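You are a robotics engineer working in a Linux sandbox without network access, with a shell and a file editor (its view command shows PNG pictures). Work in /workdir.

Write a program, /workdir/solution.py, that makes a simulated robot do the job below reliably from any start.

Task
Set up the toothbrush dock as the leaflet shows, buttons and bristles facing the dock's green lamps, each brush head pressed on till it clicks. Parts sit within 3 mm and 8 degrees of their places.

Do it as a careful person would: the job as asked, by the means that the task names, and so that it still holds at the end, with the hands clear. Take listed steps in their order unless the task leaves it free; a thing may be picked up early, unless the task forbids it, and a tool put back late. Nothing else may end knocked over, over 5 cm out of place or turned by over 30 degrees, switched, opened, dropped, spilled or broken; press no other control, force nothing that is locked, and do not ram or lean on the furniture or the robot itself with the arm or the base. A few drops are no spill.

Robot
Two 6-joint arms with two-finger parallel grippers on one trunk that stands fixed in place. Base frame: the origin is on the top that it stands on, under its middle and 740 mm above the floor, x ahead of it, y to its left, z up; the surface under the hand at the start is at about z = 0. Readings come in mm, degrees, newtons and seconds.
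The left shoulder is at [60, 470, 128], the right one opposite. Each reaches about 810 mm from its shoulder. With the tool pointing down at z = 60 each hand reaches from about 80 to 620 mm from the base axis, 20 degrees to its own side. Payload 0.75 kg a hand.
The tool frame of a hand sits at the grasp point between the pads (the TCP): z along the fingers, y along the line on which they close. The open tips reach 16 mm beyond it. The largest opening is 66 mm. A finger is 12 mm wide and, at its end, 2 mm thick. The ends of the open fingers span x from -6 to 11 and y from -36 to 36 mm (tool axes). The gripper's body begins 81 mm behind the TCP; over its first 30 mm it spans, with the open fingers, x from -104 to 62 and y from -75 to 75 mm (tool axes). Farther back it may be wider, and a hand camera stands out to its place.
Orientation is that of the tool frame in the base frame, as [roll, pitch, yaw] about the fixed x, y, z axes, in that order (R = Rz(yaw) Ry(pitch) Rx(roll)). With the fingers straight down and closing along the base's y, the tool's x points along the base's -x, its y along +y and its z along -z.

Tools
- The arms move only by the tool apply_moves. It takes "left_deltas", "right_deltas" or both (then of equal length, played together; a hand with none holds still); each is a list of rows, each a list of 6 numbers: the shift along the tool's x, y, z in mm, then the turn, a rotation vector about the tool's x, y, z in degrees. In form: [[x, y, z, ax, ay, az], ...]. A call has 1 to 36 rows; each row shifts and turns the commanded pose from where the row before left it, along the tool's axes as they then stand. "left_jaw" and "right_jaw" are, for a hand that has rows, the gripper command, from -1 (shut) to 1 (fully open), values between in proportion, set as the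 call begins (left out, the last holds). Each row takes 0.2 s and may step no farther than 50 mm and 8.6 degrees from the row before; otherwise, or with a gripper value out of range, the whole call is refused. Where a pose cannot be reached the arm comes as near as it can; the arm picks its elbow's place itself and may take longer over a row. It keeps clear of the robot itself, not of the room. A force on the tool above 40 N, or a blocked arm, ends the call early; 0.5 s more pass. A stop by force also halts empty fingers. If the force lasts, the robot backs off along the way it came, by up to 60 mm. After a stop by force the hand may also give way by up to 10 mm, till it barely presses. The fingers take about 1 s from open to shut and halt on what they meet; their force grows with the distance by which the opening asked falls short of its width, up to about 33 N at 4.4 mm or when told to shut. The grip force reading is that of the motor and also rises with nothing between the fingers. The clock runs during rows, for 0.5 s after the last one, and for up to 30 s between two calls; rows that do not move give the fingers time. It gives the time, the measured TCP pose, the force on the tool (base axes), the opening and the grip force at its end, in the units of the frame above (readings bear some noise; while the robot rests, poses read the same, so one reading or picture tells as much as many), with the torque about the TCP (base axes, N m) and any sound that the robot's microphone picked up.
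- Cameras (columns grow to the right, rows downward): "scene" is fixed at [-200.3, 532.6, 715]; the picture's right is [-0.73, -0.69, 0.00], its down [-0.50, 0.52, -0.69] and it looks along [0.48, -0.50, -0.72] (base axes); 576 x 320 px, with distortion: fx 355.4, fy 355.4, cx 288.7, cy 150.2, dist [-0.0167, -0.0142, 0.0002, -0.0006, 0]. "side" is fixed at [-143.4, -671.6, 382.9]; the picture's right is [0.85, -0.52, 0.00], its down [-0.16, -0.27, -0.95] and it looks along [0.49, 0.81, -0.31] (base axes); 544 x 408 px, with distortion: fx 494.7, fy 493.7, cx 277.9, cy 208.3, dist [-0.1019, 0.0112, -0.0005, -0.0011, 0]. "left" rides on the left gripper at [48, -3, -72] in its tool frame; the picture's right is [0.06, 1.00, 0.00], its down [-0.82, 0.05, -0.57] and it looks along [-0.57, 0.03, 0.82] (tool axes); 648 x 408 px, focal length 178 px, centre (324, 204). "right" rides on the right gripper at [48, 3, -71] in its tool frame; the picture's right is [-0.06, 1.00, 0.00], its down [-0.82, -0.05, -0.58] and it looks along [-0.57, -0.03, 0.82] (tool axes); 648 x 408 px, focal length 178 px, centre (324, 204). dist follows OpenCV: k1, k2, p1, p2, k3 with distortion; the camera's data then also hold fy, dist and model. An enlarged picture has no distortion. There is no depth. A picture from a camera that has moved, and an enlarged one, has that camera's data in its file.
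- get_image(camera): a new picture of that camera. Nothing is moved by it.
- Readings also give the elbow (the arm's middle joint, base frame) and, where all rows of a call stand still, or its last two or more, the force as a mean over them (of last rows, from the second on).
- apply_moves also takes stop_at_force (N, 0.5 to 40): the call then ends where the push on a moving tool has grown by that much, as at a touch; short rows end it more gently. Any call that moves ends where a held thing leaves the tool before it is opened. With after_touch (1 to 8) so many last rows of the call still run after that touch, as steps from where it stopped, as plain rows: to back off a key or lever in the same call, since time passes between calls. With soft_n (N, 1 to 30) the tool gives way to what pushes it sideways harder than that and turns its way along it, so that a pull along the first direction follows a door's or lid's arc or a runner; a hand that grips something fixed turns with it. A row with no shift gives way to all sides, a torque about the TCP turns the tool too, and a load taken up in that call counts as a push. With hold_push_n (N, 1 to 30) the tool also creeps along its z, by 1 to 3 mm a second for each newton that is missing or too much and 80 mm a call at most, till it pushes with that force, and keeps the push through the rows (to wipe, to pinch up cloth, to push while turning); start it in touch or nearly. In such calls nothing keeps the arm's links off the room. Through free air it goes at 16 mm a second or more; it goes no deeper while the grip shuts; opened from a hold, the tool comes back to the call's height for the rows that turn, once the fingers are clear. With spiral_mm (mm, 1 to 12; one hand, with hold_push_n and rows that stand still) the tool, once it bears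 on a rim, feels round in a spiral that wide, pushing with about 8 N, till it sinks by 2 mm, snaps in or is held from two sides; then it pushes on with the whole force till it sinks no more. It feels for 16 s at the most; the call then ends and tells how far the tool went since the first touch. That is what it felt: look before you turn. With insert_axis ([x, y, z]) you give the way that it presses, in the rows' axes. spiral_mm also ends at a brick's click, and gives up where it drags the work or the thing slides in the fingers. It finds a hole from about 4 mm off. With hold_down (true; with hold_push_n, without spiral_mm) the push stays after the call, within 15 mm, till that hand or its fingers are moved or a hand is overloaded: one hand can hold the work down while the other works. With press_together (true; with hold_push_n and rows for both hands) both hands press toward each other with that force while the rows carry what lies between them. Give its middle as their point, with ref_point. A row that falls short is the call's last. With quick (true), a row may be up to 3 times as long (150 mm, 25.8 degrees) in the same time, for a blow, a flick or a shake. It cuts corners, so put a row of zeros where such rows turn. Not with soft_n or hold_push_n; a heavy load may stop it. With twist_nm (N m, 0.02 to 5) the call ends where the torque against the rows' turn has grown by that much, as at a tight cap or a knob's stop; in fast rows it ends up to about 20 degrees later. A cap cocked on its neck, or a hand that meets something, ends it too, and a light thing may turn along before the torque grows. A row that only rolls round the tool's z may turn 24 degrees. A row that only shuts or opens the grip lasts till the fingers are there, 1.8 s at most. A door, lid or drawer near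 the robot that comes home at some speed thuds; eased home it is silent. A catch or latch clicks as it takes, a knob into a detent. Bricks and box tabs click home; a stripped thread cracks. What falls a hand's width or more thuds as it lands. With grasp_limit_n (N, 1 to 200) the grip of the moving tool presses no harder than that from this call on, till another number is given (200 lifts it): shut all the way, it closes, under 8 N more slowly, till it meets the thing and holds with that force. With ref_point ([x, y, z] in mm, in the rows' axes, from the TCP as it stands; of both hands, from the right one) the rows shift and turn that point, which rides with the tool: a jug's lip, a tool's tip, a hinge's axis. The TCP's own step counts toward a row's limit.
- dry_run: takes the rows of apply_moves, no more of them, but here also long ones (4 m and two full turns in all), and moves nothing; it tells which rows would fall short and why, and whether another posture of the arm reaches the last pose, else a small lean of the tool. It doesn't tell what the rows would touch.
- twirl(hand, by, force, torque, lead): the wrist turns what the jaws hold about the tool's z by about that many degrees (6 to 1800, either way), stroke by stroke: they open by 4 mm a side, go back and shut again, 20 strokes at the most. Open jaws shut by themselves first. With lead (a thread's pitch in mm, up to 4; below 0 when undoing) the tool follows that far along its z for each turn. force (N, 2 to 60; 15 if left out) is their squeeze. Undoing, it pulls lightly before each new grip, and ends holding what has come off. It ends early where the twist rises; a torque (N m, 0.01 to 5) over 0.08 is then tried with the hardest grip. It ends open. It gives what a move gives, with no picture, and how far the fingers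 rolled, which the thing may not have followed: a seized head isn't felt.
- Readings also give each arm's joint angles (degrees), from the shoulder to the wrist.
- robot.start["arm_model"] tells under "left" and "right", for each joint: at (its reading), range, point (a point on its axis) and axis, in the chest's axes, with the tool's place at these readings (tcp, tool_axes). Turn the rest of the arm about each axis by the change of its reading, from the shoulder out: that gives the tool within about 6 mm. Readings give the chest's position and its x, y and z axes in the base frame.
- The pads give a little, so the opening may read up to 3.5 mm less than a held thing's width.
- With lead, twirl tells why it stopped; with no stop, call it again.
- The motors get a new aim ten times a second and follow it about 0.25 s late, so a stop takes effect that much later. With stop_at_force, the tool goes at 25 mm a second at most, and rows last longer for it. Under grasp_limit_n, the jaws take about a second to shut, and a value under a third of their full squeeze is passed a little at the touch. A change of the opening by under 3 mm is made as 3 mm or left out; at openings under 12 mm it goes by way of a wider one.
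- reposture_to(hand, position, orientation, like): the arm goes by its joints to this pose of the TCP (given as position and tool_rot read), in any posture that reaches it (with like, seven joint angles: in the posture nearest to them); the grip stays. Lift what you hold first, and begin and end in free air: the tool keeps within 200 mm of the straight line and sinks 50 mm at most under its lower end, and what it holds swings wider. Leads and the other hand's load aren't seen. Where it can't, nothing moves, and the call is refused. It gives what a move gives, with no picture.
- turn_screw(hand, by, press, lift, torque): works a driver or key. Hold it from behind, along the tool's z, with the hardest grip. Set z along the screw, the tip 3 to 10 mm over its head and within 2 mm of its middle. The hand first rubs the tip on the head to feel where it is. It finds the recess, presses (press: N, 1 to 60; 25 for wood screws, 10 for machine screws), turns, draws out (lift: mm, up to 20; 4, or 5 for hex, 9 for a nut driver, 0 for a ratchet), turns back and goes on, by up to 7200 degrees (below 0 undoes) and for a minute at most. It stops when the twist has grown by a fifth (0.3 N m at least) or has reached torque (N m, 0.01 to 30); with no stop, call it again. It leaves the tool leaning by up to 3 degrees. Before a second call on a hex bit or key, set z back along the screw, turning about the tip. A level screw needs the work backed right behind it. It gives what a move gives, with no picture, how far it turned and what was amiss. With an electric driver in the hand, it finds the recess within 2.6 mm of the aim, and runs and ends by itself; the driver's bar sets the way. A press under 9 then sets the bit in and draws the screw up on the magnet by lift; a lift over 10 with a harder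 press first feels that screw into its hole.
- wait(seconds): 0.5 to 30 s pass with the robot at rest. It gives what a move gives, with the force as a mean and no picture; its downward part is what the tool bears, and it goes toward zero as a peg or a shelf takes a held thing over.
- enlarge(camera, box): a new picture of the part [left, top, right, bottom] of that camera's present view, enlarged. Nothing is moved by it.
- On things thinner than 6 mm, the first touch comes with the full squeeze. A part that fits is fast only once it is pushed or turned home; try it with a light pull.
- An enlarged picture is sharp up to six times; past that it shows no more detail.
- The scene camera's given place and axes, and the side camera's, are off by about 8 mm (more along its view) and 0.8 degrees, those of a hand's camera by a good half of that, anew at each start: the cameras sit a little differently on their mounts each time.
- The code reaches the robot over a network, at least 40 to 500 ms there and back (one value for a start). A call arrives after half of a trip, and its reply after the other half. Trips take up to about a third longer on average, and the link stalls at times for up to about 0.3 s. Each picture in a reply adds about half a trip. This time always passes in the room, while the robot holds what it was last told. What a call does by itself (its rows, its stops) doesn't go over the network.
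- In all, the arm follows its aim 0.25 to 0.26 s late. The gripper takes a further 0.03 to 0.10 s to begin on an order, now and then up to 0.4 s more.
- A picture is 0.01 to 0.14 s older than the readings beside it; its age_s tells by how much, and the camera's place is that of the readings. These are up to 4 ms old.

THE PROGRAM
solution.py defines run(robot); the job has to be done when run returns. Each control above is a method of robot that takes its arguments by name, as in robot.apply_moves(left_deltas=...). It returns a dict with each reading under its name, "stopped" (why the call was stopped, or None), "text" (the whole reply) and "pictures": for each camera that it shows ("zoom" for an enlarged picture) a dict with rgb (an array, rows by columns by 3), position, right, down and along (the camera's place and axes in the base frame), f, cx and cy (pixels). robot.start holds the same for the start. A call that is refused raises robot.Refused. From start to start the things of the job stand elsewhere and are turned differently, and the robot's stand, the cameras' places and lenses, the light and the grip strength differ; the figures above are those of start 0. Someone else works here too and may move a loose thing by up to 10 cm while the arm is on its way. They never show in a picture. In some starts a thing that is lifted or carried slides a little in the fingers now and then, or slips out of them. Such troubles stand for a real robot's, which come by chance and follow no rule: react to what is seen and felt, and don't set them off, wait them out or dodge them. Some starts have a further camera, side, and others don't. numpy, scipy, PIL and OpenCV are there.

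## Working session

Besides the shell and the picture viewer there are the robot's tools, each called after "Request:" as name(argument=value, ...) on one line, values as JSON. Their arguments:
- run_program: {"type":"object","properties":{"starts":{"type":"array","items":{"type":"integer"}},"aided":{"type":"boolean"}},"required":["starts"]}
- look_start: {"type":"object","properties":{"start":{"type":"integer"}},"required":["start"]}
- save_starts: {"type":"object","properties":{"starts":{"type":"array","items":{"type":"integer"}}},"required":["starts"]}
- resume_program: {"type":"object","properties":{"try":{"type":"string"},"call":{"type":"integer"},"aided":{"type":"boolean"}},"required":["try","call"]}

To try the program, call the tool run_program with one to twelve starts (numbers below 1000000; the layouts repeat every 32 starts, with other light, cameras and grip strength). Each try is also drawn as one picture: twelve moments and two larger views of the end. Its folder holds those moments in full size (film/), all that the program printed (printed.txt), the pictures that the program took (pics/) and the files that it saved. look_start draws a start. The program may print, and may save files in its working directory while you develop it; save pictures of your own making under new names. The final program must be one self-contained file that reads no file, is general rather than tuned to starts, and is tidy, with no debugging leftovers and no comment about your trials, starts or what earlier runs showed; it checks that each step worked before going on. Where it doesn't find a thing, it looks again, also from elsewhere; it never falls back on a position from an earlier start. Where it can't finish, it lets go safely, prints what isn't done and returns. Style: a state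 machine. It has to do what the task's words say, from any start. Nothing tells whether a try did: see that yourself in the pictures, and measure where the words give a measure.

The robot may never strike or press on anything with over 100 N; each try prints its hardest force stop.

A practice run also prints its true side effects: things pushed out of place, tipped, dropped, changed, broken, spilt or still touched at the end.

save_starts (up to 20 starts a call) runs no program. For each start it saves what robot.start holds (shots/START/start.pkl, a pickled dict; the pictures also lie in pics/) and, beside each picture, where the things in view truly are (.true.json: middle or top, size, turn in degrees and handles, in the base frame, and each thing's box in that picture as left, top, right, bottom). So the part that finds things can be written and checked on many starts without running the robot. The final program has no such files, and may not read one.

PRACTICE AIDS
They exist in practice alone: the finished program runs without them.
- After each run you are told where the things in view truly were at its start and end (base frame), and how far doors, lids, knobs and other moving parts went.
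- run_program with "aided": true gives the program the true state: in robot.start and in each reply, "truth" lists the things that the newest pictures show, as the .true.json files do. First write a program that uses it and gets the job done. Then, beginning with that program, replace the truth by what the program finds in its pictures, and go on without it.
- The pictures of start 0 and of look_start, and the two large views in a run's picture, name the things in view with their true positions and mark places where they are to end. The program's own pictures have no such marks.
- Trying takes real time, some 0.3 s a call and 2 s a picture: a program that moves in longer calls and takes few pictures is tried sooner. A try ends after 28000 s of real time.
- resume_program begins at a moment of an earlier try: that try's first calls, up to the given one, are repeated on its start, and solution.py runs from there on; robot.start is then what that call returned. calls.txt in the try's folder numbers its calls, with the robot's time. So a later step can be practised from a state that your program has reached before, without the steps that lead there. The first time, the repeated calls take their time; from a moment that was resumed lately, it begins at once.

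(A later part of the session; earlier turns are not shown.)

```bash
cd /workdir/dev; cat m1_kin.py m2_shape.py
```

```text
import numpy as np  # BUILD-TOP
import cv2  # BUILD-TOP
from scipy.spatial.transform import Rotation  # BUILD-TOP
# ---------------------------------------------------------------- poses

EYE = np.eye(4)
UP = np.array([0.0, 0.0, 1.0])


def unit(v):
    v = np.asarray(v, float)
    return v / np.maximum(np.linalg.norm(v, axis=-1, keepdims=True), 1e-12)


def wrap(angle):
    return (angle + 180.0) % 360.0 - 180.0


def ramp(x, lo, hi):
    return np.clip((x - lo) / (hi - lo), 0, 1)


def rot(vec):
    """Rotation matrix of a rotation vector in degrees."""
    return cv2.Rodrigues(np.radians(np.asarray(vec, float)))[0]


def spin(axis, angle):
    """Rotation matrices about the x, y or z axis (0, 1, 2) for any array of angles in degrees."""
    angle = np.radians(angle)
    i, j = (axis + 1) % 3, (axis + 2) % 3
    R = np.zeros(np.shape(angle) + (3, 3))
    R[..., axis, axis] = 1
    R[..., i, i] = R[..., j, j] = np.cos(angle)
    R[..., j, i], R[..., i, j] = np.sin(angle), -np.sin(angle)
    return R


def pose(p=(0, 0, 0), R=EYE[:3, :3]):
    T = np.zeros(np.broadcast_shapes(np.shape(p)[:-1], np.shape(R)[:-2]) + (4, 4))
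    T[..., :3, :3], T[..., :3, 3], T[..., 3, 3] = R, p, 1
    return T


def upright(x, y, z, yaw):
    return pose((x, y, z), spin(2, yaw))


def inv(T):
    R = np.swapaxes(T[..., :3, :3], -1, -2)
    return pose(-(R @ T[..., :3, 3:])[..., 0], R)


def carry(T, points):
    points = np.asarray(points, float)
    if T.ndim == 2:
        return points @ T[:3, :3].T + T[:3, 3]
    return points @ np.swapaxes(T[..., :3, :3], -1, -2) + T[..., None, :3, 3]


def shifted(T, d):
    return pose(T[..., :3, 3] + d, T[..., :3, :3])


def turned_about(T, point, R):
    return pose(point, R) @ pose(-np.asarray(point, float)) @ T


def step_of(v):
    """Pose of a shift (mm) and a rotation vector (degrees)."""
    return pose(v[:3], rot(v[3:6]))


def six(T):
    return np.concatenate([T[..., :3, 3], Rotation.from_matrix(T[..., :3, :3]).as_rotvec(degrees=True)], -1)


def yaw_of(T):
    return np.degrees(np.arctan2(T[1, 0] - T[0, 1], T[0, 0] + T[1, 1]))


def lean_of(T):
    return np.degrees(np.arccos(np.clip(T[2, 2], -1, 1)))


def swing(a, b):
    """Shortest rotation that takes direction a to direction b."""
    axis = np.cross(unit(a), unit(b))
    return rot(unit(axis) * np.degrees(np.arctan2(np.linalg.norm(axis), unit(a) @ unit(b))))


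def tool_down(heading, tilt=0.0):
    """Fingers down, camera side towards `heading`; a positive tilt swings the fingers to the camera side."""
    return spin(2, heading) @ spin(0, 180.0) @ spin(1, tilt)


def adjoint(T):
    """Carries a small step given in the axes of T into the axes of the frame that T is given in."""
    R, (x, y, z) = T[:3, :3], T[:3, 3]
    A = np.zeros((6, 6))
    A[:3, :3] = A[3:, 3:] = R
    A[:3, 3:] = np.radians(np.array([[0, -z, y], [z, 0, -x], [-y, x, 0]]) @ R)
    return A


def spread_of(*sigmas):
    return np.diag(np.square(np.array(sigmas, float)))


def moved_spread(T, cov):
    A = adjoint(T)
    return A @ cov @ A.T


def mesh(*axes):
    """All combinations of the values on each axis, one flat array an axis."""
    return [a.ravel() for a in np.meshgrid(*[np.asarray(a, float) for a in axes], indexing="ij")]


# ---------------------------------------------------------------- arm kinematics

SHOULDER = {"left": np.array([60.0, 470.0, 128.0]), "right": np.array([60.0, -470.0, 128.0])}
UPPER_ARM, ELBOW_OFFSET, FOREARM, HAND = 300.0, 59.55, 300.0, 199.7
Q_LOW = np.array([-76.0, -70.0, 14.0, -120.0, 14.0, -172.0])
Q_HIGH = np.array([76.0, 68.0, 160.0, 120.0, 124.0, 172.0])


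def chain(side, q):
    """Tool pose, a point on each joint's axis, and the axes, for joint angles in degrees."""
    q = np.asarray(q, float)
    R, p = np.broadcast_to(np.eye(3), q.shape[:-1] + (3, 3)), np.broadcast_to(SHOULDER[side], q.shape[:-1] + (3,))
    points, axes = [], []
    links = ((0, 0, 0), (ELBOW_OFFSET, 0, UPPER_ARM), (0, 0, FOREARM), (0, 0, 0), (0, 0, 0), (0, 0, HAND))
    for joint, (axis, link) in enumerate(zip((2, 1, 1, 2, 1, 2), links)):
        points.append(p)
        axes.append(R[..., axis])
        R = R @ spin(axis, q[..., joint])
        p = p + R @ np.array(link, float)
    return pose(p, R), np.stack(points, -2), np.stack(axes, -2)


def fk(side, q):
    return chain(side, q)[0]


def jacobian(side, q, point):
    """Shift (mm) and turn (degrees) of a point that rides on the tool, in base axes, per degree of each joint."""
    _, points, axes = chain(side, q)
    return np.vstack([np.radians(np.cross(axes, point - points)).T, axes.T])


def ik(side, T):
    """Joint angles with the elbow up and the wrist bent down; not a number beyond the arm's length."""
    w = T[..., :3, 3] - HAND * T[..., :3, 2] - SHOULDER[side]
    upper, span = np.hypot(UPPER_ARM, ELBOW_OFFSET), np.linalg.norm(w, axis=-1)
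    span = np.where((span > 60) & (span < upper + FOREARM - 0.01), span, np.nan)
    slope = np.arctan2(np.hypot(w[..., 0], w[..., 1]), w[..., 2])
    first = slope - np.arccos((upper ** 2 + span ** 2 - FOREARM ** 2) / (2 * upper * span))
    second = slope + np.arccos((FOREARM ** 2 + span ** 2 - upper ** 2) / (2 * FOREARM * span))
    turn, lift = np.arctan2(w[..., 1], w[..., 0]), first - np.arctan2(ELBOW_OFFSET, UPPER_ARM)
    M = spin(1, -np.degrees(second)) @ spin(2, -np.degrees(turn)) @ T[..., :3, :3]
    return np.degrees(np.stack([turn, lift, second - lift, np.arctan2(M[..., 1, 2], M[..., 0, 2]),
                                np.arccos(np.clip(M[..., 2, 2], -1, 1)), np.arctan2(M[..., 2, 1], -M[..., 2, 0])], -1))


def joint_room(q):
    """Degrees left to the nearest working limit of a joint."""
    return np.nan_to_num(np.minimum(q - Q_LOW, Q_HIGH - q), nan=-90.0).min(-1)


def weight_torques(side, q):
    """Rough torque (N m) of the arm's own weight about each joint."""
    T, points, axes = chain(side, q)
    torque = np.zeros(np.shape(q))
    for mass, centre, joints in ((0.8, points[..., 1:3, :].mean(-2), 2), (0.7, points[..., 2:4, :].mean(-2), 3),
                                 (0.9, T[..., :3, 3] - 115 * T[..., :3, 2], 6)):
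        lever = centre[..., None, :] - points[..., :joints, :]
        torque[..., :joints] += (np.cross(lever, -0.00981 * mass * UP) * axes[..., :joints, :]).sum(-1)
    return torque


from m1_kin import *  # BUILD-DROP
from scipy.spatial import ConvexHull  # BUILD-TOP
# ---------------------------------------------------------------- shapes

WHITE, BLACK, SLATE, STEEL, WOOD, PINK, TEAL, YELLOW, GREEN, ORANGE, LAMP, BUTTON = range(12)


def box_corners(size, centre):
    signs = np.array([[a, b, c] for a in (-1, 1) for b in (-1, 1) for c in (-1, 1)])
    return signs * np.asarray(size, float) / 2 + centre


class Shape:
    """A rigid thing: the outlines that it shows to a camera and the solids that block a view."""

    def __init__(self, plain=False):
        self.plain = plain               # of one colour, so that only its outer contour shows
        self.edges = np.zeros((0, 15))   # point, tangent, two face normals, fillet radius, stuff, marking
        self.skin = np.zeros((0, 9))     # round surfaces: centre, axis, radius, slope, stuff
        self.hulls, self.cones, self.corners = [], [], np.zeros((0, 3))
        self.cover = self                # the shape with which it hides other things

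    def _add(self, p, t, n1, n2, fillet, stuff, marking):
        cols = [np.broadcast_to(np.asarray(v, float), p.shape) for v in (p, unit(t), unit(n1), unit(n2))]
        self.edges = np.vstack([self.edges, np.hstack(cols + [np.tile([fillet, stuff, marking], (len(p), 1))])])
        return self

    def line(self, a, b, n1, n2, stuff, gap, fillet=0.0, marking=False):
        """Edge between two faces; a marking lies on face n1 and has its outside towards n2."""
        a, b = np.asarray(a, float), np.asarray(b, float)
        n = max(2, int(round(np.linalg.norm(b - a) / gap)))
        return self._add(a + np.outer((np.arange(n) + 0.5) / n, b - a), b - a, n1, n2, fillet, stuff, marking)

    def circle(self, radius, z, n1, n2, stuff, count, fillet=0.0, marking=False, frame=EYE):
        """Round edge about the frame's z; its face normals are given as (radial, axial)."""
        a = (np.arange(count) + 0.5) * 2 * np.pi / count
        R = frame[:3, :3]
        out, axis = np.column_stack([np.cos(a), np.sin(a), 0 * a]) @ R.T, R[:, 2]
        return self._add(frame[:3, 3] + radius * out + z * axis, np.cross(axis, out),
                         n1[0] * out + n1[1] * axis, n2[0] * out + n2[1] * axis, fillet, stuff, marking)

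    def patch(self, size, frame, stuff, gap):
        """Rectangular marking in the frame's x-y plane."""
        pts = carry(frame, [[a * size[0] / 2, b * size[1] / 2, 0] for a, b in ((-1, -1), (1, -1), (1, 1), (-1, 1))])
        for a, b in zip(pts, np.roll(pts, -1, 0)):
            self.line(a, b, frame[:3, 2], np.cross(b - a, frame[:3, 2]), stuff, gap, marking=True)
        return self

    def solid(self, points):
        planes = np.unique(ConvexHull(points).equations.round(5), axis=0)
        self.hulls.append(planes)
        self.corners = np.vstack([self.corners, points])
        return self

    def box(self, size, centre, stuff, gap, fillet=0.0, solid=True):
        half, axes = np.asarray(size, float) / 2 - fillet, np.eye(3)
        for k in range(3):
            i, j = (k + 1) % 3, (k + 2) % 3
            for si in (-1, 1):
                for sj in (-1, 1):
                    mid = np.asarray(centre) + si * half[i] * axes[i] + sj * half[j] * axes[j]
                    self.line(mid - half[k] * axes[k], mid + half[k] * axes[k], si * axes[i], sj * axes[j], stuff, gap, fillet)
        if solid:
            self.solid(box_corners(np.asarray(size) - 0.6 * fillet, centre))
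        return self

    def turned(self, profile, stuff, gap, count=24, frame=EYE, solid=True):
        """Body of revolution about the frame's z; the profile runs upwards as (radius, z)."""
        profile = np.asarray(profile, float)
        normals = [(0, -1)] + [tuple(unit([z1 - z0, r0 - r1])) for (r0, z0), (r1, z1) in zip(profile, profile[1:])] + [(0, 1)]
        for (r, z), n1, n2 in zip(profile, normals, normals[1:]):
            self.circle(r, z, n1, n2, stuff, count, frame=frame)
            self.corners = np.vstack([self.corners, carry(frame, box_corners((2 * r, 2 * r, 0), (0, 0, z))[::2])])
        for (r0, z0), (r1, z1) in zip(profile, profile[1:]):
            n = int(round((z1 - z0) / gap))
            for k in (np.arange(n) + 0.5) / max(n, 1):
                centre = carry(frame, (0, 0, z0 + k * (z1 - z0)))
                self.skin = np.vstack([self.skin, np.r_[centre, frame[:3, 2], r0 + k * (r1 - r0), (r1 - r0) / (z1 - z0), stuff]])
            if solid:
                self.cones.append((inv(frame), r0, z0, r1, z1))
        return self

    def outline(self, eye):
        """Points of the visible outline, the outward normals of their sight planes, and the stuff inside."""
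        p, t, n1, n2 = (self.edges[:, k:k + 3] for k in (0, 3, 6, 9))
        fillet, stuff, marking = self.edges[:, 12:].T
        v = eye - p
        v = v - t * (v * t).sum(1, keepdims=True)
        dist, v = np.linalg.norm(v, axis=1), unit(v)
        m = np.cross(t, v)
        m *= np.where((m * np.where(marking[:, None] > 0, n2, n1 + n2)).sum(1) < 0, -1, 1)[:, None]
        sine = np.clip(fillet / np.maximum(dist, 1e-6), 0, 1)
        m = m * np.sqrt(1 - sine ** 2)[:, None] + v * sine[:, None]
        f1, f2 = (v * n1).sum(1) - sine, (v * n2).sum(1) - sine
        seen = np.where(marking > 0, f1 > 0.08, f1 * f2 < 0)
        points, normals, stuffs = [(p + fillet[:, None] * m)[seen]], [m[seen]], [stuff[seen]]
        if len(self.skin):
            c, axis, r, slope = self.skin[:, :3], self.skin[:, 3:6], self.skin[:, 6], self.skin[:, 7]
            along = ((eye - c) * axis).sum(1)
            aside = eye - c - axis * along[:, None]
            cosine = (r + slope * along) / np.maximum(np.linalg.norm(aside, axis=1), 1e-6)
            seen, cosine = np.abs(cosine) < 0.95, np.clip(cosine, -1, 1)[:, None]
            for sign in (-1, 1):
                out = unit(aside) * cosine + sign * np.cross(axis, unit(aside)) * np.sqrt(1 - cosine ** 2)
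                points.append((c + r[:, None] * out)[seen])
                normals.append(unit(out - slope[:, None] * axis)[seen])
                stuffs.append(self.skin[seen, 8])
        points, normals, stuffs = np.vstack(points), np.vstack(normals), np.concatenate(stuffs).astype(int)
        depth = -200.0 if self.plain else 1.5
        free = ~self.blocks(eye, points + 0.35 * normals + depth * unit(eye - points), -0.1)
        return points[free], normals[free], stuffs[free]

    def blocks(self, eye, points, margin):
        """Which lines of sight from the eye to these points pass through the thing, grown by a margin."""
        hit = np.zeros(len(points), bool)
        for planes in self.hulls:
            start, rate = planes[:, :3] @ eye + planes[:, 3] - margin, (points - eye) @ planes[:, :3].T
            cut = -start / np.where(np.abs(rate) < 1e-9, 1e-9, rate)
            hit |= np.where(rate < -1e-9, cut, 0).max(1, initial=0) < np.where(rate >= -1e-9, cut, 1).min(1, initial=1)
        for back, r0, z0, r1, z1 in self.cones:
            e = carry(back, eye)
            d = carry(back, points) - e
            dz = np.where(np.abs(d[:, 2]) < 1e-9, 1e-9, d[:, 2])
            grow = max(margin, 0)
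            ta, tb = (z0 - grow - e[2]) / dz, (z1 + grow - e[2]) / dz
            lo, hi = np.maximum(np.minimum(ta, tb), 0), np.minimum(np.maximum(ta, tb), 1)
            k = (r1 - r0) / (z1 - z0 + 2 * grow)
            ra, rb = r0 + margin + k * (e[2] - z0 + grow), k * dz
            A, B = d[:, 0] ** 2 + d[:, 1] ** 2 - rb ** 2, d[:, :2] @ e[:2] - ra * rb
            nearest = np.clip(-B / np.where(np.abs(A) < 1e-9, 1e-9, A), lo, hi)
            depth = np.min([A * t * t + 2 * B * t for t in (lo, hi, nearest)], 0) + e[0] ** 2 + e[1] ** 2 - ra ** 2
            hit |= (lo < hi) & (depth < 0)
        return hit
```

```bash
cd /workdir/dev; cat m3_edge.py m4_parts.py
```

```text
from m2_shape import *  # BUILD-DROP
from scipy.ndimage import gaussian_filter1d  # BUILD-TOP
# ---------------------------------------------------------------- pictures and edge fitting


class Picture:
    """A picture, white-balanced, with its camera's pose in whatever frame the things in it are sought."""

    def __init__(self, data, gain=(1, 1, 1)):
        self.raw = np.asarray(data["rgb"], np.float32)
        self.rgb = self.raw * np.asarray(gain, np.float32)
        self.f, self.centre = float(data["f"]), np.array([data["cx"], data["cy"]]) - 0.5
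        self.size = np.array(self.raw.shape[1::-1])
        u, _, vt = np.linalg.svd(np.column_stack([data["right"], data["down"], data["along"]]))
        self.given = pose(data["position"], u @ vt)
        self.camera = self.given

    def project(self, points):
        c = carry(inv(self.camera), points)
        return self.centre + self.f * c[..., :2] / np.maximum(c[..., 2:], 1.0)

    def rays(self, uv):
        uv = (np.atleast_2d(uv) - self.centre) / self.f
        return unit(np.column_stack([uv, np.ones(len(uv))])) @ self.camera[:3, :3].T

    def at_height(self, uv, z):
        d = self.rays(uv)
        return self.camera[:3, 3] + d * ((z - self.camera[2, 3]) / np.minimum(d[:, 2], -1e-3))[:, None]

    def holds(self, uv, border=2):
        return ((uv > border) & (uv < self.size - 1 - border)).all(-1)

    def colours(self, uv):
        uv = np.asarray(uv, np.float32)
        return cv2.remap(self.rgb, uv[..., 0], uv[..., 1], cv2.INTER_LINEAR, borderMode=cv2.BORDER_REPLICATE)


def saturation(rgb):
    return np.ptp(rgb, axis=-1) / (rgb.max(-1) + 12)


def likeness(rgb, stuff):
    """How well colours fit a stuff, from 0 to 1."""
    top, sat = rgb.max(-1), saturation(rgb)
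    r, g, b = rgb[..., 0], rgb[..., 1], rgb[..., 2]
    if stuff in (WHITE, BLACK, SLATE, STEEL, BUTTON):
        warm = (r - b) / (top + 12)
        if stuff == WHITE:
            return ramp(sat, 0.36, 0.2) * ramp(top, 50, 90)
        if stuff == BLACK:
            return ramp(warm, 0.3, 0.14) * ramp(top, 150, 100) * ramp(sat, 0.45, 0.3)
        if stuff == STEEL:
            return ramp(sat, 0.6, 0.4)
        return ramp(warm, 0.16, 0.04) * ramp(sat, 0.42, 0.3)
    hue = np.degrees(np.arctan2(np.sqrt(3) * (g - b), 2 * r - g - b))
    middle, width, weakest = HUES[stuff]
    return ramp(np.abs(wrap(hue - middle)), width + 8, width) * ramp(sat, weakest - 0.12, weakest)


HUES = {WOOD: (39, 7, 0.4), PINK: (-15, 16, 0.22), TEAL: (178, 16, 0.3), YELLOW: (50, 9, 0.58),
        GREEN: (125, 22, 0.36), ORANGE: (22, 9, 0.66), LAMP: (150, 22, 0.2)}


def find_edges(pic, uv, normal, stuff, reach, keep=3):
    """The best few edges along each normal: their offsets in pixels and their merits."""
    offsets = np.arange(-reach - 5, reach + 6)
    along = np.column_stack([-normal[:, 1], normal[:, 0]])
    grid = uv[:, None] + offsets[None, :, None] * normal[:, None]
    profile = np.mean([pic.colours(grid + k * along[:, None]) for k in (-2, -1, 0, 1, 2)], 0)
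    slope = gaussian_filter1d(profile, 1.0, axis=1, order=1)
    inside = (np.roll(profile, 2, 1) + np.roll(profile, 3, 1)) / 2
    outside = (np.roll(profile, -2, 1) + np.roll(profile, -3, 1)) / 2
    strength = np.linalg.norm(slope, axis=2)
    merit = 1 - np.exp(-np.maximum(strength - 1.0, 0) / (3 + 0.04 * np.minimum(inside.max(2), outside.max(2))))
    for kind in np.unique(stuff):
        rows = stuff == kind
        a, b = inside[rows], outside[rows]
        fits = likeness(a, kind)
        if kind == WHITE:
            fits *= np.maximum(ramp(a.min(2) - b.min(2), 0, 0.12 * a.min(2) + 8), ramp(saturation(b) - saturation(a), 0.05, 0.2))
        elif kind in (BLACK, BUTTON):
            fits *= ramp(b.max(2) - a.max(2), -4, 10)
        elif kind == SLATE:
            fits *= 1 - 0.8 * likeness(b, kind) * ramp(np.abs(a.max(2) - b.max(2)), 70, 35)
        elif kind != STEEL:
            fits *= 1 - 0.7 * likeness(b, kind)
        merit[rows] *= fits
    before, after = np.roll(strength, 1, 1), np.roll(strength, -1, 1)
    merit *= (strength >= before) & (strength > after) & (np.abs(offsets) <= reach) & pic.holds(grid, 3)
    best = np.argsort(-merit, 1)[:, :keep]
    fine = offsets + np.clip(0.5 * (before - after) / np.minimum(before - 2 * strength + after, -1e-6), -0.5, 0.5)
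    return np.take_along_axis(fine, best, 1), np.take_along_axis(merit, best, 1)


def sight_lines(pic, shape, T, others=(), margin=1.5):
    """A thing's unhidden outline in a picture: pixels, normals, stuff, and pixels moved per step of its pose."""
    M = inv(pic.camera) @ T
    points, normals, stuff = shape.outline(inv(M)[:3, 3])
    c = carry(M, points)
    uv = pic.centre + pic.f * c[:, :2] / np.maximum(c[:, 2:], 1.0)
    ok = (c[:, 2] > 12) & pic.holds(uv, 4)
    for other, place in others:
        if ok.any():
            back = inv(place)
            ok[ok] = ~other.cover.blocks(carry(back, pic.camera[:3, 3]), carry(back @ T, points[ok]), margin)
    points, normals, stuff, c, uv = points[ok], normals[ok], stuff[ok], c[ok], uv[ok]
    flat = (normals @ M[:3, :3].T)[:, :2]
    scale = pic.f / (c[:, 2] * np.linalg.norm(flat, axis=1))
    return uv, unit(flat), stuff, np.hstack([normals, np.radians(np.cross(points, normals))]) * scale[:, None]


class Fit:
    """A pose found in pictures, the information that the edges gave about it, and the share of outline found."""

    def __init__(self, T, info, share, count, miss):
        self.T, self.info, self.share, self.count, self.miss = T, info, share, count, miss


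def fit_pose(pics, shape, T, cov, others=(), start=None, rounds=5, margin=1.5):
    """Fits a shape's outline to the edges in pictures, given a prior pose and its covariance in the shape's axes."""
    prior, weight = T, np.linalg.inv(cov)
    T = T if start is None else start
    spread = cov
    fit = Fit(T, np.zeros((6, 6)), 0.0, 0, 0.0)
    for turn in range(rounds):
        rows, found, merits = [], [], []
        for pic in pics:
            uv, normal, stuff, J = sight_lines(pic, shape, T, others, margin)
            if len(uv):
                doubt = np.sqrt(np.einsum("ij,jk,ik->i", J, spread, J))
                offsets, merit = find_edges(pic, uv, normal, stuff, int(np.clip(2.5 * np.percentile(doubt, 85) + 3, 4, 70)))
                rows.append(J), found.append(offsets), merits.append(merit)
        if sum(map(len, rows)) < 8:
            return fit
        J, found, merits = np.vstack(rows), np.vstack(found), np.vstack(merits)
        doubt = np.sqrt(np.einsum("ij,jk,ik->i", J, spread, J))
        away, step = six(inv(prior) @ T), np.zeros(6)
        for shrink in (1.5, 1.0, 0.7, 0.5, 0.35, 0.25, 0.17, 0.12):
            width = np.maximum(doubt * shrink, 0.7)[:, None]
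            miss = found - (J @ step)[:, None]
            vote = merits * np.exp(-0.5 * (miss / width) ** 2)
            vote /= vote.sum(1, keepdims=True) + 0.08
            w = vote.sum(1) / width[:, 0] ** 2
            info = (J * w[:, None]).T @ J
            step = np.linalg.solve(info + weight, J.T @ ((vote * found).sum(1) / width[:, 0] ** 2) - weight @ away)
        T = T @ step_of(step)
        miss = np.where(merits > 0.15, np.abs(found - (J @ step)[:, None]), 99).min(1)
        good = miss < 1.5
        fit = Fit(T, info, good.mean(), int(good.sum()), float(np.sqrt(np.mean(miss[good] ** 2))) if good.any() else 9.0)
        spread = spread * 0.12
        if turn >= 1 and np.percentile(doubt, 85) < 6 and np.abs(J @ step).max() < 1.0:
            break
    return fit


from m3_edge import *  # BUILD-DROP
# ---------------------------------------------------------------- the things of the job (mm; buttons, bristles and lamps face -y)

FACING_FRONT = spin(0, 90.0)
DOCK_TOP, POST_PITCH, POST_Y, POST_TOP = 22.0, 60.0, 5.4, 42.0
TRAY_FLOOR = 2.5
SHOULDER_TOP, COLLAR_TOP, SHAFT_TOP = 140.2, 149.3, 175.0
BRUSHES = ((PINK, YELLOW), (BLACK, GREEN), (TEAL, ORANGE))   # handle and ring, from the left as the lamps face you
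COLOUR_NAMES = {PINK: "pink", BLACK: "black", TEAL: "teal", YELLOW: "yellow", GREEN: "green", ORANGE: "orange"}


def dock_shape():
    shape = Shape().box((200, 85, DOCK_TOP), (0, 0, DOCK_TOP / 2), WHITE, 4, 6.55)
    for k in (-1, 0, 1):
        shape.patch((15.8, 3.84), pose((k * POST_PITCH, -31, DOCK_TOP + 0.2)), LAMP, 1.5)
    return shape


def tray_shape():
    shape = Shape().box((172, 56, 16), (0, 0, 8), SLATE, 4, 0.7, solid=False)
    for k in (-1, 0, 1):
        hole = pose((k * POST_PITCH, 0, 0))
        shape.circle(5.6, TRAY_FLOOR, (0, 1), (-1, 0), SLATE, 20, frame=hole).circle(5.6, 0, (-1, 0), (0, -1), SLATE, 20, frame=hole)
    for k in (-1, 1):
        shape.solid(box_corners((171.6, 2.5, 15.6), (0, k * 26.55, 8))).solid(box_corners((2.5, 55.6, 15.6), (k * 84.55, 0, 8)))
    shape.cover = Shape().solid(box_corners((172, 56, 16), (0, 0, 8)))
    return shape


def handle_shape(colour):
    shape = Shape().turned([(12.0, 0), (13.9, 3), (13.9, 30), (14.0, 60), (13.9, 90), (13.25, 115), (11.85, 139), (10.6, SHOULDER_TOP)], colour, 2.5, 32)
    shape.turned([(6.55, SHOULDER_TOP), (6.55, COLLAR_TOP - 1.1), (5.45, COLLAR_TOP)], WHITE, 1.7)
    shape.turned([(2.04, COLLAR_TOP), (2.04, SHAFT_TOP - 0.6), (1.44, SHAFT_TOP)], STEEL, 1.7, 12)
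    shape.box((10.55, 5, 61.5), (0, -12, 81.3), WHITE, 2, 0.8)
    return shape.circle(4.55, 15.1, (0, 1), (1, 0), BUTTON, 16, marking=True, frame=pose((0, 0, 100.3), FACING_FRONT))


def ring_shape(colour):
    shape = Shape().turned([(11, 0), (11.5, 0.5), (11.5, 8.5), (11, 9)], colour, 2, 40)
    return shape.circle(7.5, 8.3, (0, 1), (-1, 0), colour, 32, 0.7)


def head_shape():
    shape = Shape(plain=True).turned([(7.7, 0), (7.7, 5), (7.52, 13), (6.8, 23), (5.73, 34), (4.25, 46), (3.55, 55), (3.6, 64)], WHITE, 2)
    cup = pose((0, 0, 69.5), FACING_FRONT)
    return shape.turned([(4.4, -3.6), (6.55, -1.5), (6.55, 3.9)], WHITE, 1.3, frame=cup).turned([(6.0, 3.9), (6.0, 11.35)], WHITE, 1.3, frame=cup)


def finger_shape(width):
    """Both fingers in the tool's frame at an opening."""
    shape = Shape()
    for s in (-1, 1):
        y = s * (width / 2 - 0.08)
        front, back, outer = np.array([8.6, y, 16]), np.array([-1.4, y, 16]), np.array([8.6, y + s * 1.75, 16])
        rise_front, rise_back = np.array([0.201, s * 0.448, -1]), np.array([-0.359, s * 0.101, -1])
        shape.line(outer + rise_front, outer + 22 * rise_front, (1, 0, -0.3), (0, s, 1), BLACK, 0.7, marking=True)
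        shape.line(front - (0.7, 0, 0), back + (0.7, 0, 0), (0, -s * 0.3, -1), (0, -s, 1), BLACK, 0.4, marking=True)
        shape.line(back + rise_back, back + 40 * rise_back, (1, 0, 0), (-0.3, -s, 0), BLACK, 1.2, marking=True)
    return shape


def finger_cover(width):
    """What the fingers and the gripper's body hide from a camera, in the tool's frame."""
    shape = Shape().solid(box_corners((140, 150, 30), (-34, 0, -96)))
    for s in (-1, 1):
        shape.solid(np.array([(x, s * (width / 2 + y), 16 - up) for up in (0, 85)
                              for x in (-1.4 - 0.36 * up, 8.6 + 0.2 * up) for y in (0.1 * up, 1.75 + 0.45 * up)]))
    return shape


def balls_along(a, b, radii, count):
    return np.column_stack([np.linspace(a, b, count), np.linspace(*radii, count)])


class Thing:
    """Something on the table: how it looks, the room it takes (boxes, rods and balls) and where it is."""

    def __init__(self, name, kind, shape, stuff, size, boxes=None, rods=(), balls=np.zeros((0, 4))):
        self.name, self.kind, self.shape, self.stuff, self.size = name, kind, shape, stuff, np.array(size, float)
        self.middle = self.size * UP / 2
        self.boxes = [(pose(self.middle), self.size / 2)] if boxes is None else boxes
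        self.rods, self.balls = rods, balls
        self.T = None          # pose, while it is known
        self.rests_on = None   # the thing that carries it, if it isn't the table


def make_dock():
    posts = [((k * POST_PITCH, POST_Y, 20), (k * POST_PITCH, POST_Y, POST_TOP - 4.5), 4.5) for k in (-1, 0, 1)]
    return Thing("dock", "dock", dock_shape(), WHITE, (200, 85, DOCK_TOP), rods=posts)


def make_tray():
    x, y = mesh(np.linspace(-78, 78, 9), (-20, 0, 20))
    return Thing("drip tray", "tray", tray_shape(), SLATE, (172, 56, 16), balls=np.column_stack([x, y, 0 * x + 8, 0 * x + 8]))


def make_handle(colour):
    return Thing(COLOUR_NAMES[colour] + " handle", "handle", handle_shape(colour), colour, (28, 28, SHAFT_TOP), [],
                 [((0, 0, 14), (0, 0, 131), 14), ((0, 0, 140), (0, 0, 170), 5)], balls_along((0, 0, 14), (0, 0, 130), (14, 14), 8))


def make_ring(colour):
    a = np.radians(np.arange(0, 360, 60))
    return Thing(COLOUR_NAMES[colour] + " ring", "ring", ring_shape(colour), colour, (23, 23, 9),
                 balls=np.column_stack([7 * np.cos(a), 7 * np.sin(a), 0 * a + 4.5, 0 * a + 4.5]))


def make_head(number):
    return Thing(f"brush head {number}", "head", head_shape(), WHITE, (15.4, 15.4, 76), [],
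                 [((0, 0, 8), (0, 0, 60), 7.5), ((0, 0, 69), (0, -5, 69), 7.5)], balls_along((0, 0, 8), (0, -2, 68), (8, 8), 5))


def make_holder(name, size):
    return Thing(name, "holder", Shape().box(size, (0, 0, size[2] / 2), WOOD, 4, 1.0), WOOD, size)


def make_leaflet():
    lean = np.degrees(np.arctan2(96, 265))
    face = pose((0, -48, 132.5), spin(0, 90 - lean))
    shape = Shape().patch((420, 282), face, WHITE, 8).solid(np.array([(x, y, z) for x in (-210, 210) for y, z in ((-95, 0), (96, 0), (0, 264))]))
    boxes = [(face @ pose((0, 0, -10)), np.array([210, 141, 10])), (pose((0, 48, 132.5)), np.array([210, 48, 132.5]))]
    return Thing("leaflet", "leaflet", shape, WHITE, (420, 193, 265), boxes)
```

View /tmp/a.png

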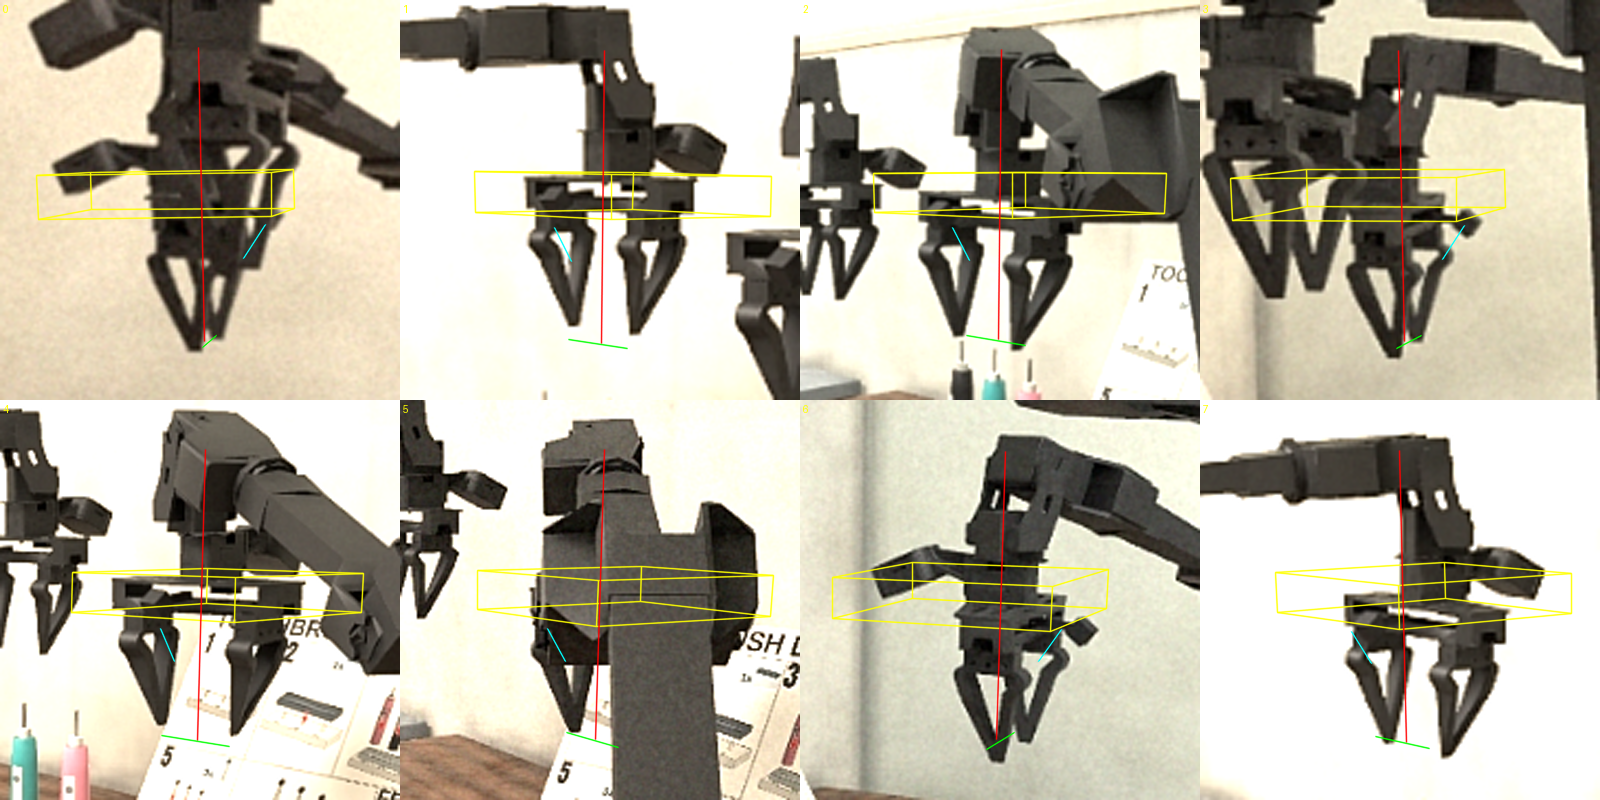

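```bash
cd /workdir/dev; cat t13.py layouts.py dbg.py probe2.py t9.py mont.py; ls ../shots/0 ../shots/0/pics; cat ../shots/0/pics/*scene.true.json | head -c 3000
```

```text
import pickle
from m4_parts import *
from mont import mont
def read(r,h): return pose(r[h+'_position'],Rotation.from_euler('xyz',r[h+'_tool_rot'],degrees=True).as_matrix())
def proj(p,X):
    c=(np.atleast_2d(X)-p['position'])@np.array([p['right'],p['down'],p['along']]).T
    K=np.array([[p['f'],0,p['cx']],[0,p.get('fy',p['f']),p['cy']],[0,0,1]])
    return cv2.projectPoints(c,np.zeros(3),np.zeros(3),K,np.array(p.get('dist',[0]*5),float))[0][:,0],c[:,2]
ims=[]
for i in range(32):
    s=pickle.load(open(f'../shots/{i}/start.pkl','rb'))
    for cam in('scene','side'):
        if cam not in s['pictures']: continue
        p=s['pictures'][cam]
        for h in('left','right'):
            T=read(s,h); uv,z=proj(p,carry(T,(0,0,-90))); k=p['f']/z[0]; r=int(150*k); u,v=uv[0].astype(int); H,W=p['rgb'].shape[:2]
            if z[0]>0 and r<u<W-r and r<v<H-r and k>.45:
                im=cv2.resize(np.clip(p['rgb'][v-r:v+r,u-r:u+r]*1.7,0,255).astype(np.uint8),(400,400),interpolation=cv2.INTER_CUBIC)
                def L(a,b,c): 
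                    x=((proj(p,carry(T,[a,b]))[0]-(u-r,v-r))*200/r).astype(int); cv2.line(im,tuple(map(int,x[0])),tuple(map(int,x[1])),c,1,cv2.LINE_AA)
                C=box_corners((166,150,30),(-21,0,-96))
                for a in range(8):
                    for b in(1,2,4): 
                        if not a&b: L(C[a],C[a|b],(255,255,0))
                L((0,0,16),(0,0,-200),(255,0,0)); L((48,0,-72),(48-17,0,-72+25),(0,255,255)); L((4,-33,16),(4,33,16),(0,255,0))
                ims.append((abs((T[:3,3]-p['position']+[0,0,90])[2])/z[0],im))
ims.sort(key=lambda x:x[0]); print(len(ims)); mont([x[1] for x in ims[:8]],4,w=400,h=400)
import json,glob,pickle,numpy as np
def layout(i):
    th={}
    for f in glob.glob(f'/workdir/shots/{i}/pics/*.true.json'):
        for t in json.load(open(f))['things']:
            th[(t['name'],tuple(t['centre']))]=t
    out={'heads':[]}
    for (n,c),t in sorted(th.items()):
        n=n.replace('toothbrush ','').replace(' name ring','').replace(' handle','').replace('drip ','')
        v=np.array([c[0],c[1],t['yaw']])
        if n=='brush head': out['heads'].append(v)
        else: out[n]=v
    return out
if __name__=='__main__':
    SL=np.array([60,470]);SR=np.array([60,-470])
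    def d(p): return f"{np.hypot(*(p[:2]-SL)):.0f}/{np.hypot(*(p[:2]-SR)):.0f}"
    for i in range(32):
        L=layout(i); D=L['dock']; a=np.radians(D[2]); ax=np.array([np.cos(a),np.sin(a)])
        posts=[D[:2]+ax*k*56 for k in (-1,0,1)]
        print(i,'posts',*[d(p) for p in posts],'| tray',d(L['tray']),'| hnd',d(L['pink']),d(L['black']),'| ring',*[d(L[k]) for k in ('yellow','green','orange')],'| head',*[d(h) for h in L['heads'][::2]])
from m3_edge import *
from mont import mont
np.set_printoptions(precision=2,suppress=True,linewidth=200)
def draw(pic,items,others=(),scale=1):
    im=np.clip(pic.rgb,0,255).astype(np.uint8).copy()
    if scale!=1: im=cv2.resize(im,None,fx=scale,fy=scale,interpolation=cv2.INTER_CUBIC)
    for shape,T in items:
        uv,n,st,J=sight_lines(pic,shape,T,[o for o in others if o[0] is not shape or not np.allclose(o[1],T)])
        if not len(uv): continue
        off,mer=find_edges(pic,uv,n,st,5)
        good=np.where(mer>.15,np.abs(off),99).min(1)<1.5
        for p,g in zip((uv+.5)*scale-.5,good): cv2.circle(im,tuple(int(round(x*16)) for x in p),18,(0,255,0) if g else (255,0,0),-1,cv2.LINE_AA,4)
    return im
def refine_shape(make,p0,names,obs,iters=4,reach=5,sig=None,verbose=True):
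    """obs: list of dict(pics,T,cov,others); joint fit of shape parameters and poses."""
    p=dict(p0)
    for it in range(iters):
        S=make(**p); Ss=[make(**{**p,n:p[n]+0.004}) for n in names]
        H=np.diag([1/(sig or {}).get(n,3.)**2 for n in names]); g=np.zeros(len(names)); rs=[]
        for o in obs:
            f=fit_pose(o['pics'],S,o.get('T0',o['T']),o['cov'],o.get('others',()),start=o['T'],rounds=3); o['T']=f.T; o['fit']=f
            A=[];b=[];W=[]
            for pic in o['pics']:
                uv,n,st,J=sight_lines(pic,S,f.T,o.get('others',()))
                if len(uv)<5: continue
                off,mer=find_edges(pic,uv,n,st,reach)
                k=np.argmax(mer*np.exp(-.5*(off/reach*1.5)**2),1); r=off[np.arange(len(k)),k]; w=mer[np.arange(len(k)),k]/(1+(r/(reach/3))**2)**2
                cols=[]
                for S2 in Ss:
                    u2=sight_lines(pic,S2,f.T)[0]
                    d=np.linalg.norm(uv[:,None]-u2[None],axis=2); j=d.argmin(1)
                    w=w*(d.min(1)<0.3); cols.append(((u2[j]-uv)*n).sum(1)/0.004)
                A.append(np.hstack([J,np.array(cols).T]));b.append(r);W.append(w)
            if not A: continue
            A=np.vstack(A);b=np.concatenate(b);W=np.concatenate(W)
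            N=(A*W[:,None]).T@A; y=A.T@(W*b); N[:6,:6]+=np.linalg.inv(o['cov'])
            K=np.linalg.solve(N[:6,:6],N[:6,6:]); H+=N[6:,6:]-N[6:,:6]@K; g+=y[6:]-K.T@y[:6]; rs.append(np.sqrt((W*b*b).sum()/max(W.sum(),1e-9)))
        d=np.linalg.solve(H,g)
        for n,x in zip(names,d): p[n]+=float(x)
        if verbose and it==iters-1: print('rms',np.mean(rs).round(3),'share',np.mean([o['fit'].share for o in obs]).round(2),{n:(round(p[n],2),round(float(s),2)) for n,s in zip(names,np.sqrt(np.diag(np.linalg.inv(H))))})
    return p

import pickle, time, os
np.set_printoptions(precision=2,suppress=True,linewidth=200)
LOG=open('log.txt','w')
def log(*a): print(*a,file=LOG,flush=True)
REC=[]
def read(r,h): return pose(r[h+'_position'],Rotation.from_euler('xyz',r[h+'_tool_rot'],degrees=True).as_matrix())
def proj(p,X):
    d=np.atleast_2d(X)-p['position']; z=d@p['along']
    return np.column_stack([p['cx']+p['f']*(d@p['right'])/z,p['cy']+p['f']*(d@p['down'])/z])
class P:
    def __init__(s,robot):
        s.r=robot; s.last=robot.start; s.cmd={h:ik(h,read(robot.start,h)) for h in('left','right')}
    def goq(s,h,q,jaw=None,hold=0,tag='',step=30,**k):
        q0=s.cmd[h]; n=1
        while True:
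            Ts=[fk(h,q0+(q-q0)*i/n) for i in range(n+1)]
            rows=np.array([six(inv(a)@b) for a,b in zip(Ts,Ts[1:])])
            if np.linalg.norm(rows[:,:3],axis=1).max()<step and np.linalg.norm(rows[:,3:],axis=1).max()<8.3: break
            n+=1+n//5
        rows=rows.tolist()+[[0]*6]*hold
        if jaw is not None:k[h+'_jaw']=jaw
        for i in range(0,len(rows),36): r=s.r.apply_moves(**{h+'_deltas':rows[i:i+36]},**k)
        s.last=r; s.cmd[h]=np.array(q); qm=ik(h,read(r,h))
        if r['stopped'] or 'out of reach' in r['text']: s.cmd[h]=qm; log('RESYNC')
        log(tag,h[0],r['t'],'q',q,'err',qm-q,'F',r[h+'_force'],r[h+'_gripper_width'],r['stopped'] or '')
        REC.append(dict(tag=tag,h=h,q=np.array(q),r={k:v for k,v in r.items() if k!='pictures'}))
        return r
    def go(s,h,p,R,**k):
        q=ik(h,pose(p,R)); assert joint_room(q)>0,(p,q)
        return s.goq(h,q,**k)
    def pic(s,cam,box=None,tag=''):
        r=s.r.get_image(camera=cam) if box is None else s.r.enlarge(camera=cam,box=[float(x) for x in box])
        p=r['pictures']['zoom' if box is not None else cam]
        REC.append(dict(tag=tag,pic=p,cam=cam,box=box,cmd=dict(s.cmd),r={k:v for k,v in s.last.items() if k!='pictures'},truth=r.get('truth')))
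        return p
    def zoom(s,h,X,pad=14,tag=''):
        p0=s.r.start['pictures'][h]
        if h in s.cmd:
            C=read(s.last,h)@inv(read(s.r.start,h))
            p=dict(p0,position=carry(C,p0['position']),**{k:C[:3,:3]@p0[k] for k in('right','down','along')})
        else: p=p0
        H,W=p0['rgb'].shape[:2]
        uv=proj(p,X); lo=uv.min(0)-pad; hi=uv.max(0)+pad; c=(lo+hi)/2
        w=min(W,max(hi[0]-lo[0],(hi[1]-lo[1])*W/H,W/6)); hh=w*H/W
        a=np.clip(c[0]-w/2,0,W-w); b=np.clip(c[1]-hh/2,0,H-hh)
        return s.pic(h,[a,b,a+w,b+hh],tag)
    def save(s): pickle.dump(dict(rec=REC,start=s.r.start),open('rec.pkl','wb'))
def thing(r,name): 
    t=[t for t in r['truth'] if name in t['name']][0]; return upright(t['centre'][0],t['centre'][1],0,t['yaw'])
def corners(sx,sy,z0,z1): return np.array([[a*sx/2,b*sy/2,z] for a in(-1,1) for b in(-1,1) for z in(z0,z1)])
import pickle
from dbg import *
def thing(r,name,k=0): 
    t=[t for t in r['truth'] if name in t['name']][k]; return upright(t['centre'][0],t['centre'][1],t['foot_top_z'][0],t['yaw'])
def balanced(d,g=(.93,1,1.1)): return Picture(d,g)
def snap(pic,T,centre,uv):
    a,b=pic.rays(pic.project(carry(T,centre)))[0],pic.rays(uv)[0]; c=pic.camera[:3,3]
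    return pose(c)@pose((0,0,0),rot(np.degrees(np.cross(a,b))))@pose(-c)@T
R=pickle.load(open('../runs/009_start0/rec.pkl','rb')); E=[e for e in R['rec'] if 'pic' in e]
R6=pickle.load(open('../runs/006_start0/rec.pkl','rb'))
import sys,glob
from PIL import Image, ImageDraw
def mont(fs,cols=3,out='/tmp/a.png',w=648,h=408):
    rows=(len(fs)+cols-1)//cols
    W=Image.new('RGB',(w*cols,h*rows))
    for i,f in enumerate(fs):
        im=Image.open(f).convert('RGB') if isinstance(f,str) else Image.fromarray(f)
        s=min(w/im.width,h/im.height)
        if abs(s-1)>.01: im=im.resize((int(im.width*s),int(im.height*s)),Image.LANCZOS)
        ImageDraw.Draw(im).text((3,3),f.split('/')[-1] if isinstance(f,str) else str(i),fill=(255,255,0))
        W.paste(im,((i%cols)*w,(i//cols)*h))
    W.save(out)
if __name__=='__main__':
    cols=int(sys.argv[1]); w=int(sys.argv[2])
    mont(sys.argv[3:],cols,w=w,h=int(w*408/648))
../shots/0:
pics
start.pkl

../shots/0/pics:
000_left.json
000_left.png
000_left.true.json
000_right.json
000_right.png
000_right.true.json
000_scene.json
000_scene.png
000_scene.true.json
000_side.json
000_side.png
000_side.true.json
{"time_s": 0.0, "things": [{"name": "toothbrush dock", "centre": [295.0, 64.0, 21.0], "size": [200.0, 85.0, 42.0], "yaw": -103.0, "tilt": 0, "foot_top_z": [0.0, 42.0], "box": [237, 125, 313, 174]}, {"name": "drip tray", "centre": [89.0, 240.0, 8.0], "size": [172.0, 56.0, 16.0], "yaw": 147.0, "tilt": 0, "foot_top_z": [0.0, 16.0], "box": [267, 202, 307, 276]}, {"name": "pink toothbrush handle", "centre": [293.0, 256.0, 93.0], "size": [28.0, 28.0, 175.0], "yaw": -81.0, "tilt": 0, "foot_top_z": [5.0, 180.0], "box": [209, 141, 228, 191]}, {"name": "yellow name ring", "centre": [64.0, -146.0, 5.0], "size": [23.0, 23.0, 9.0], "yaw": 52.0, "tilt":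 0, "foot_top_z": [0.0, 9.0], "box": [384, 148, 393, 156]}, {"name": "black toothbrush handle", "centre": [305.0, 386.0, 93.0], "size": [28.0, 28.0, 175.0], "yaw": -117.0, "tilt": 0, "foot_top_z": [5.0, 180.0]}, {"name": "green name ring", "centre": [212.0, -292.0, 5.0], "size": [23.0, 23.0, 9.0], "yaw": 86.0, "tilt": 0, "foot_top_z": [0.0, 9.0], "box": [370, 101, 378, 108]}, {"name": "teal toothbrush handle", "centre": [299.0, 321.0, 93.0], "size": [28.0, 28.0, 175.0], "yaw": -87.0, "tilt": 0, "foot_top_z": [5.0, 180.0], "box": [187, 163, 205, 205]}, {"name": "orange name ring", "centre": [105.0, -25.0, 5.0], "size": [23.0, 23.0, 9.0], "yaw": -150.0, "tilt": 0, "foot_top_z": [0.0, 9.0], "box": [346, 163, 355, 172]}, {"name": "brush head", "centre": [309.0, -103.0, 50.0], "size": [15.0, 19.0, 76.0], "yaw": -120.0, "tilt": 0, "foot_top_z": [12.0, 88.0], "box": [309, 96, 316, 118]}, {"name": "brush head", "centre": [282.0, -151.0, 50.0], "size": [15.0, 19.0, 76.0], "yaw": -120.0, "tilt": 0, "foot_top_z": [12.0, 88.0], "box": [326, 93, 334, 115]}, {"name": "brush head", "centre": [255.0, -199.0, 50.0], "size": [15.0, 19.0, 76.0], "yaw": -120.0, "tilt": 0, "foot_top_z": [12.0, 88.0], "box": [343, 89, 351, 111]}, {"name": "leaflet", "centre": [530.0, -45.0, 133.0], "size": [420.0, 193.0, 265.0], "yaw": -76.0, "tilt": 0, "foot_top_z": [0.0, 265.0], "box": [172, -11, 305, 148]}, {"name": "peg board", "centre": [284.0, -152.0, 14.0], "size": [170.0, 50.0, 28.0], "yaw": -120.0, "tilt": 0, "foot_top_z": [0.0, 28.0], "box": [299, 103, 357, 126]}, {"name": "handle block", "centre": [299.0, 321.0, 12.0], "size": [200.0, 56.0, 24.0], "yaw": -95.0, "tilt": 0, "foot_top_z": [0.0, 24.0], "box": [177, 172, 240, 226]}]}
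```

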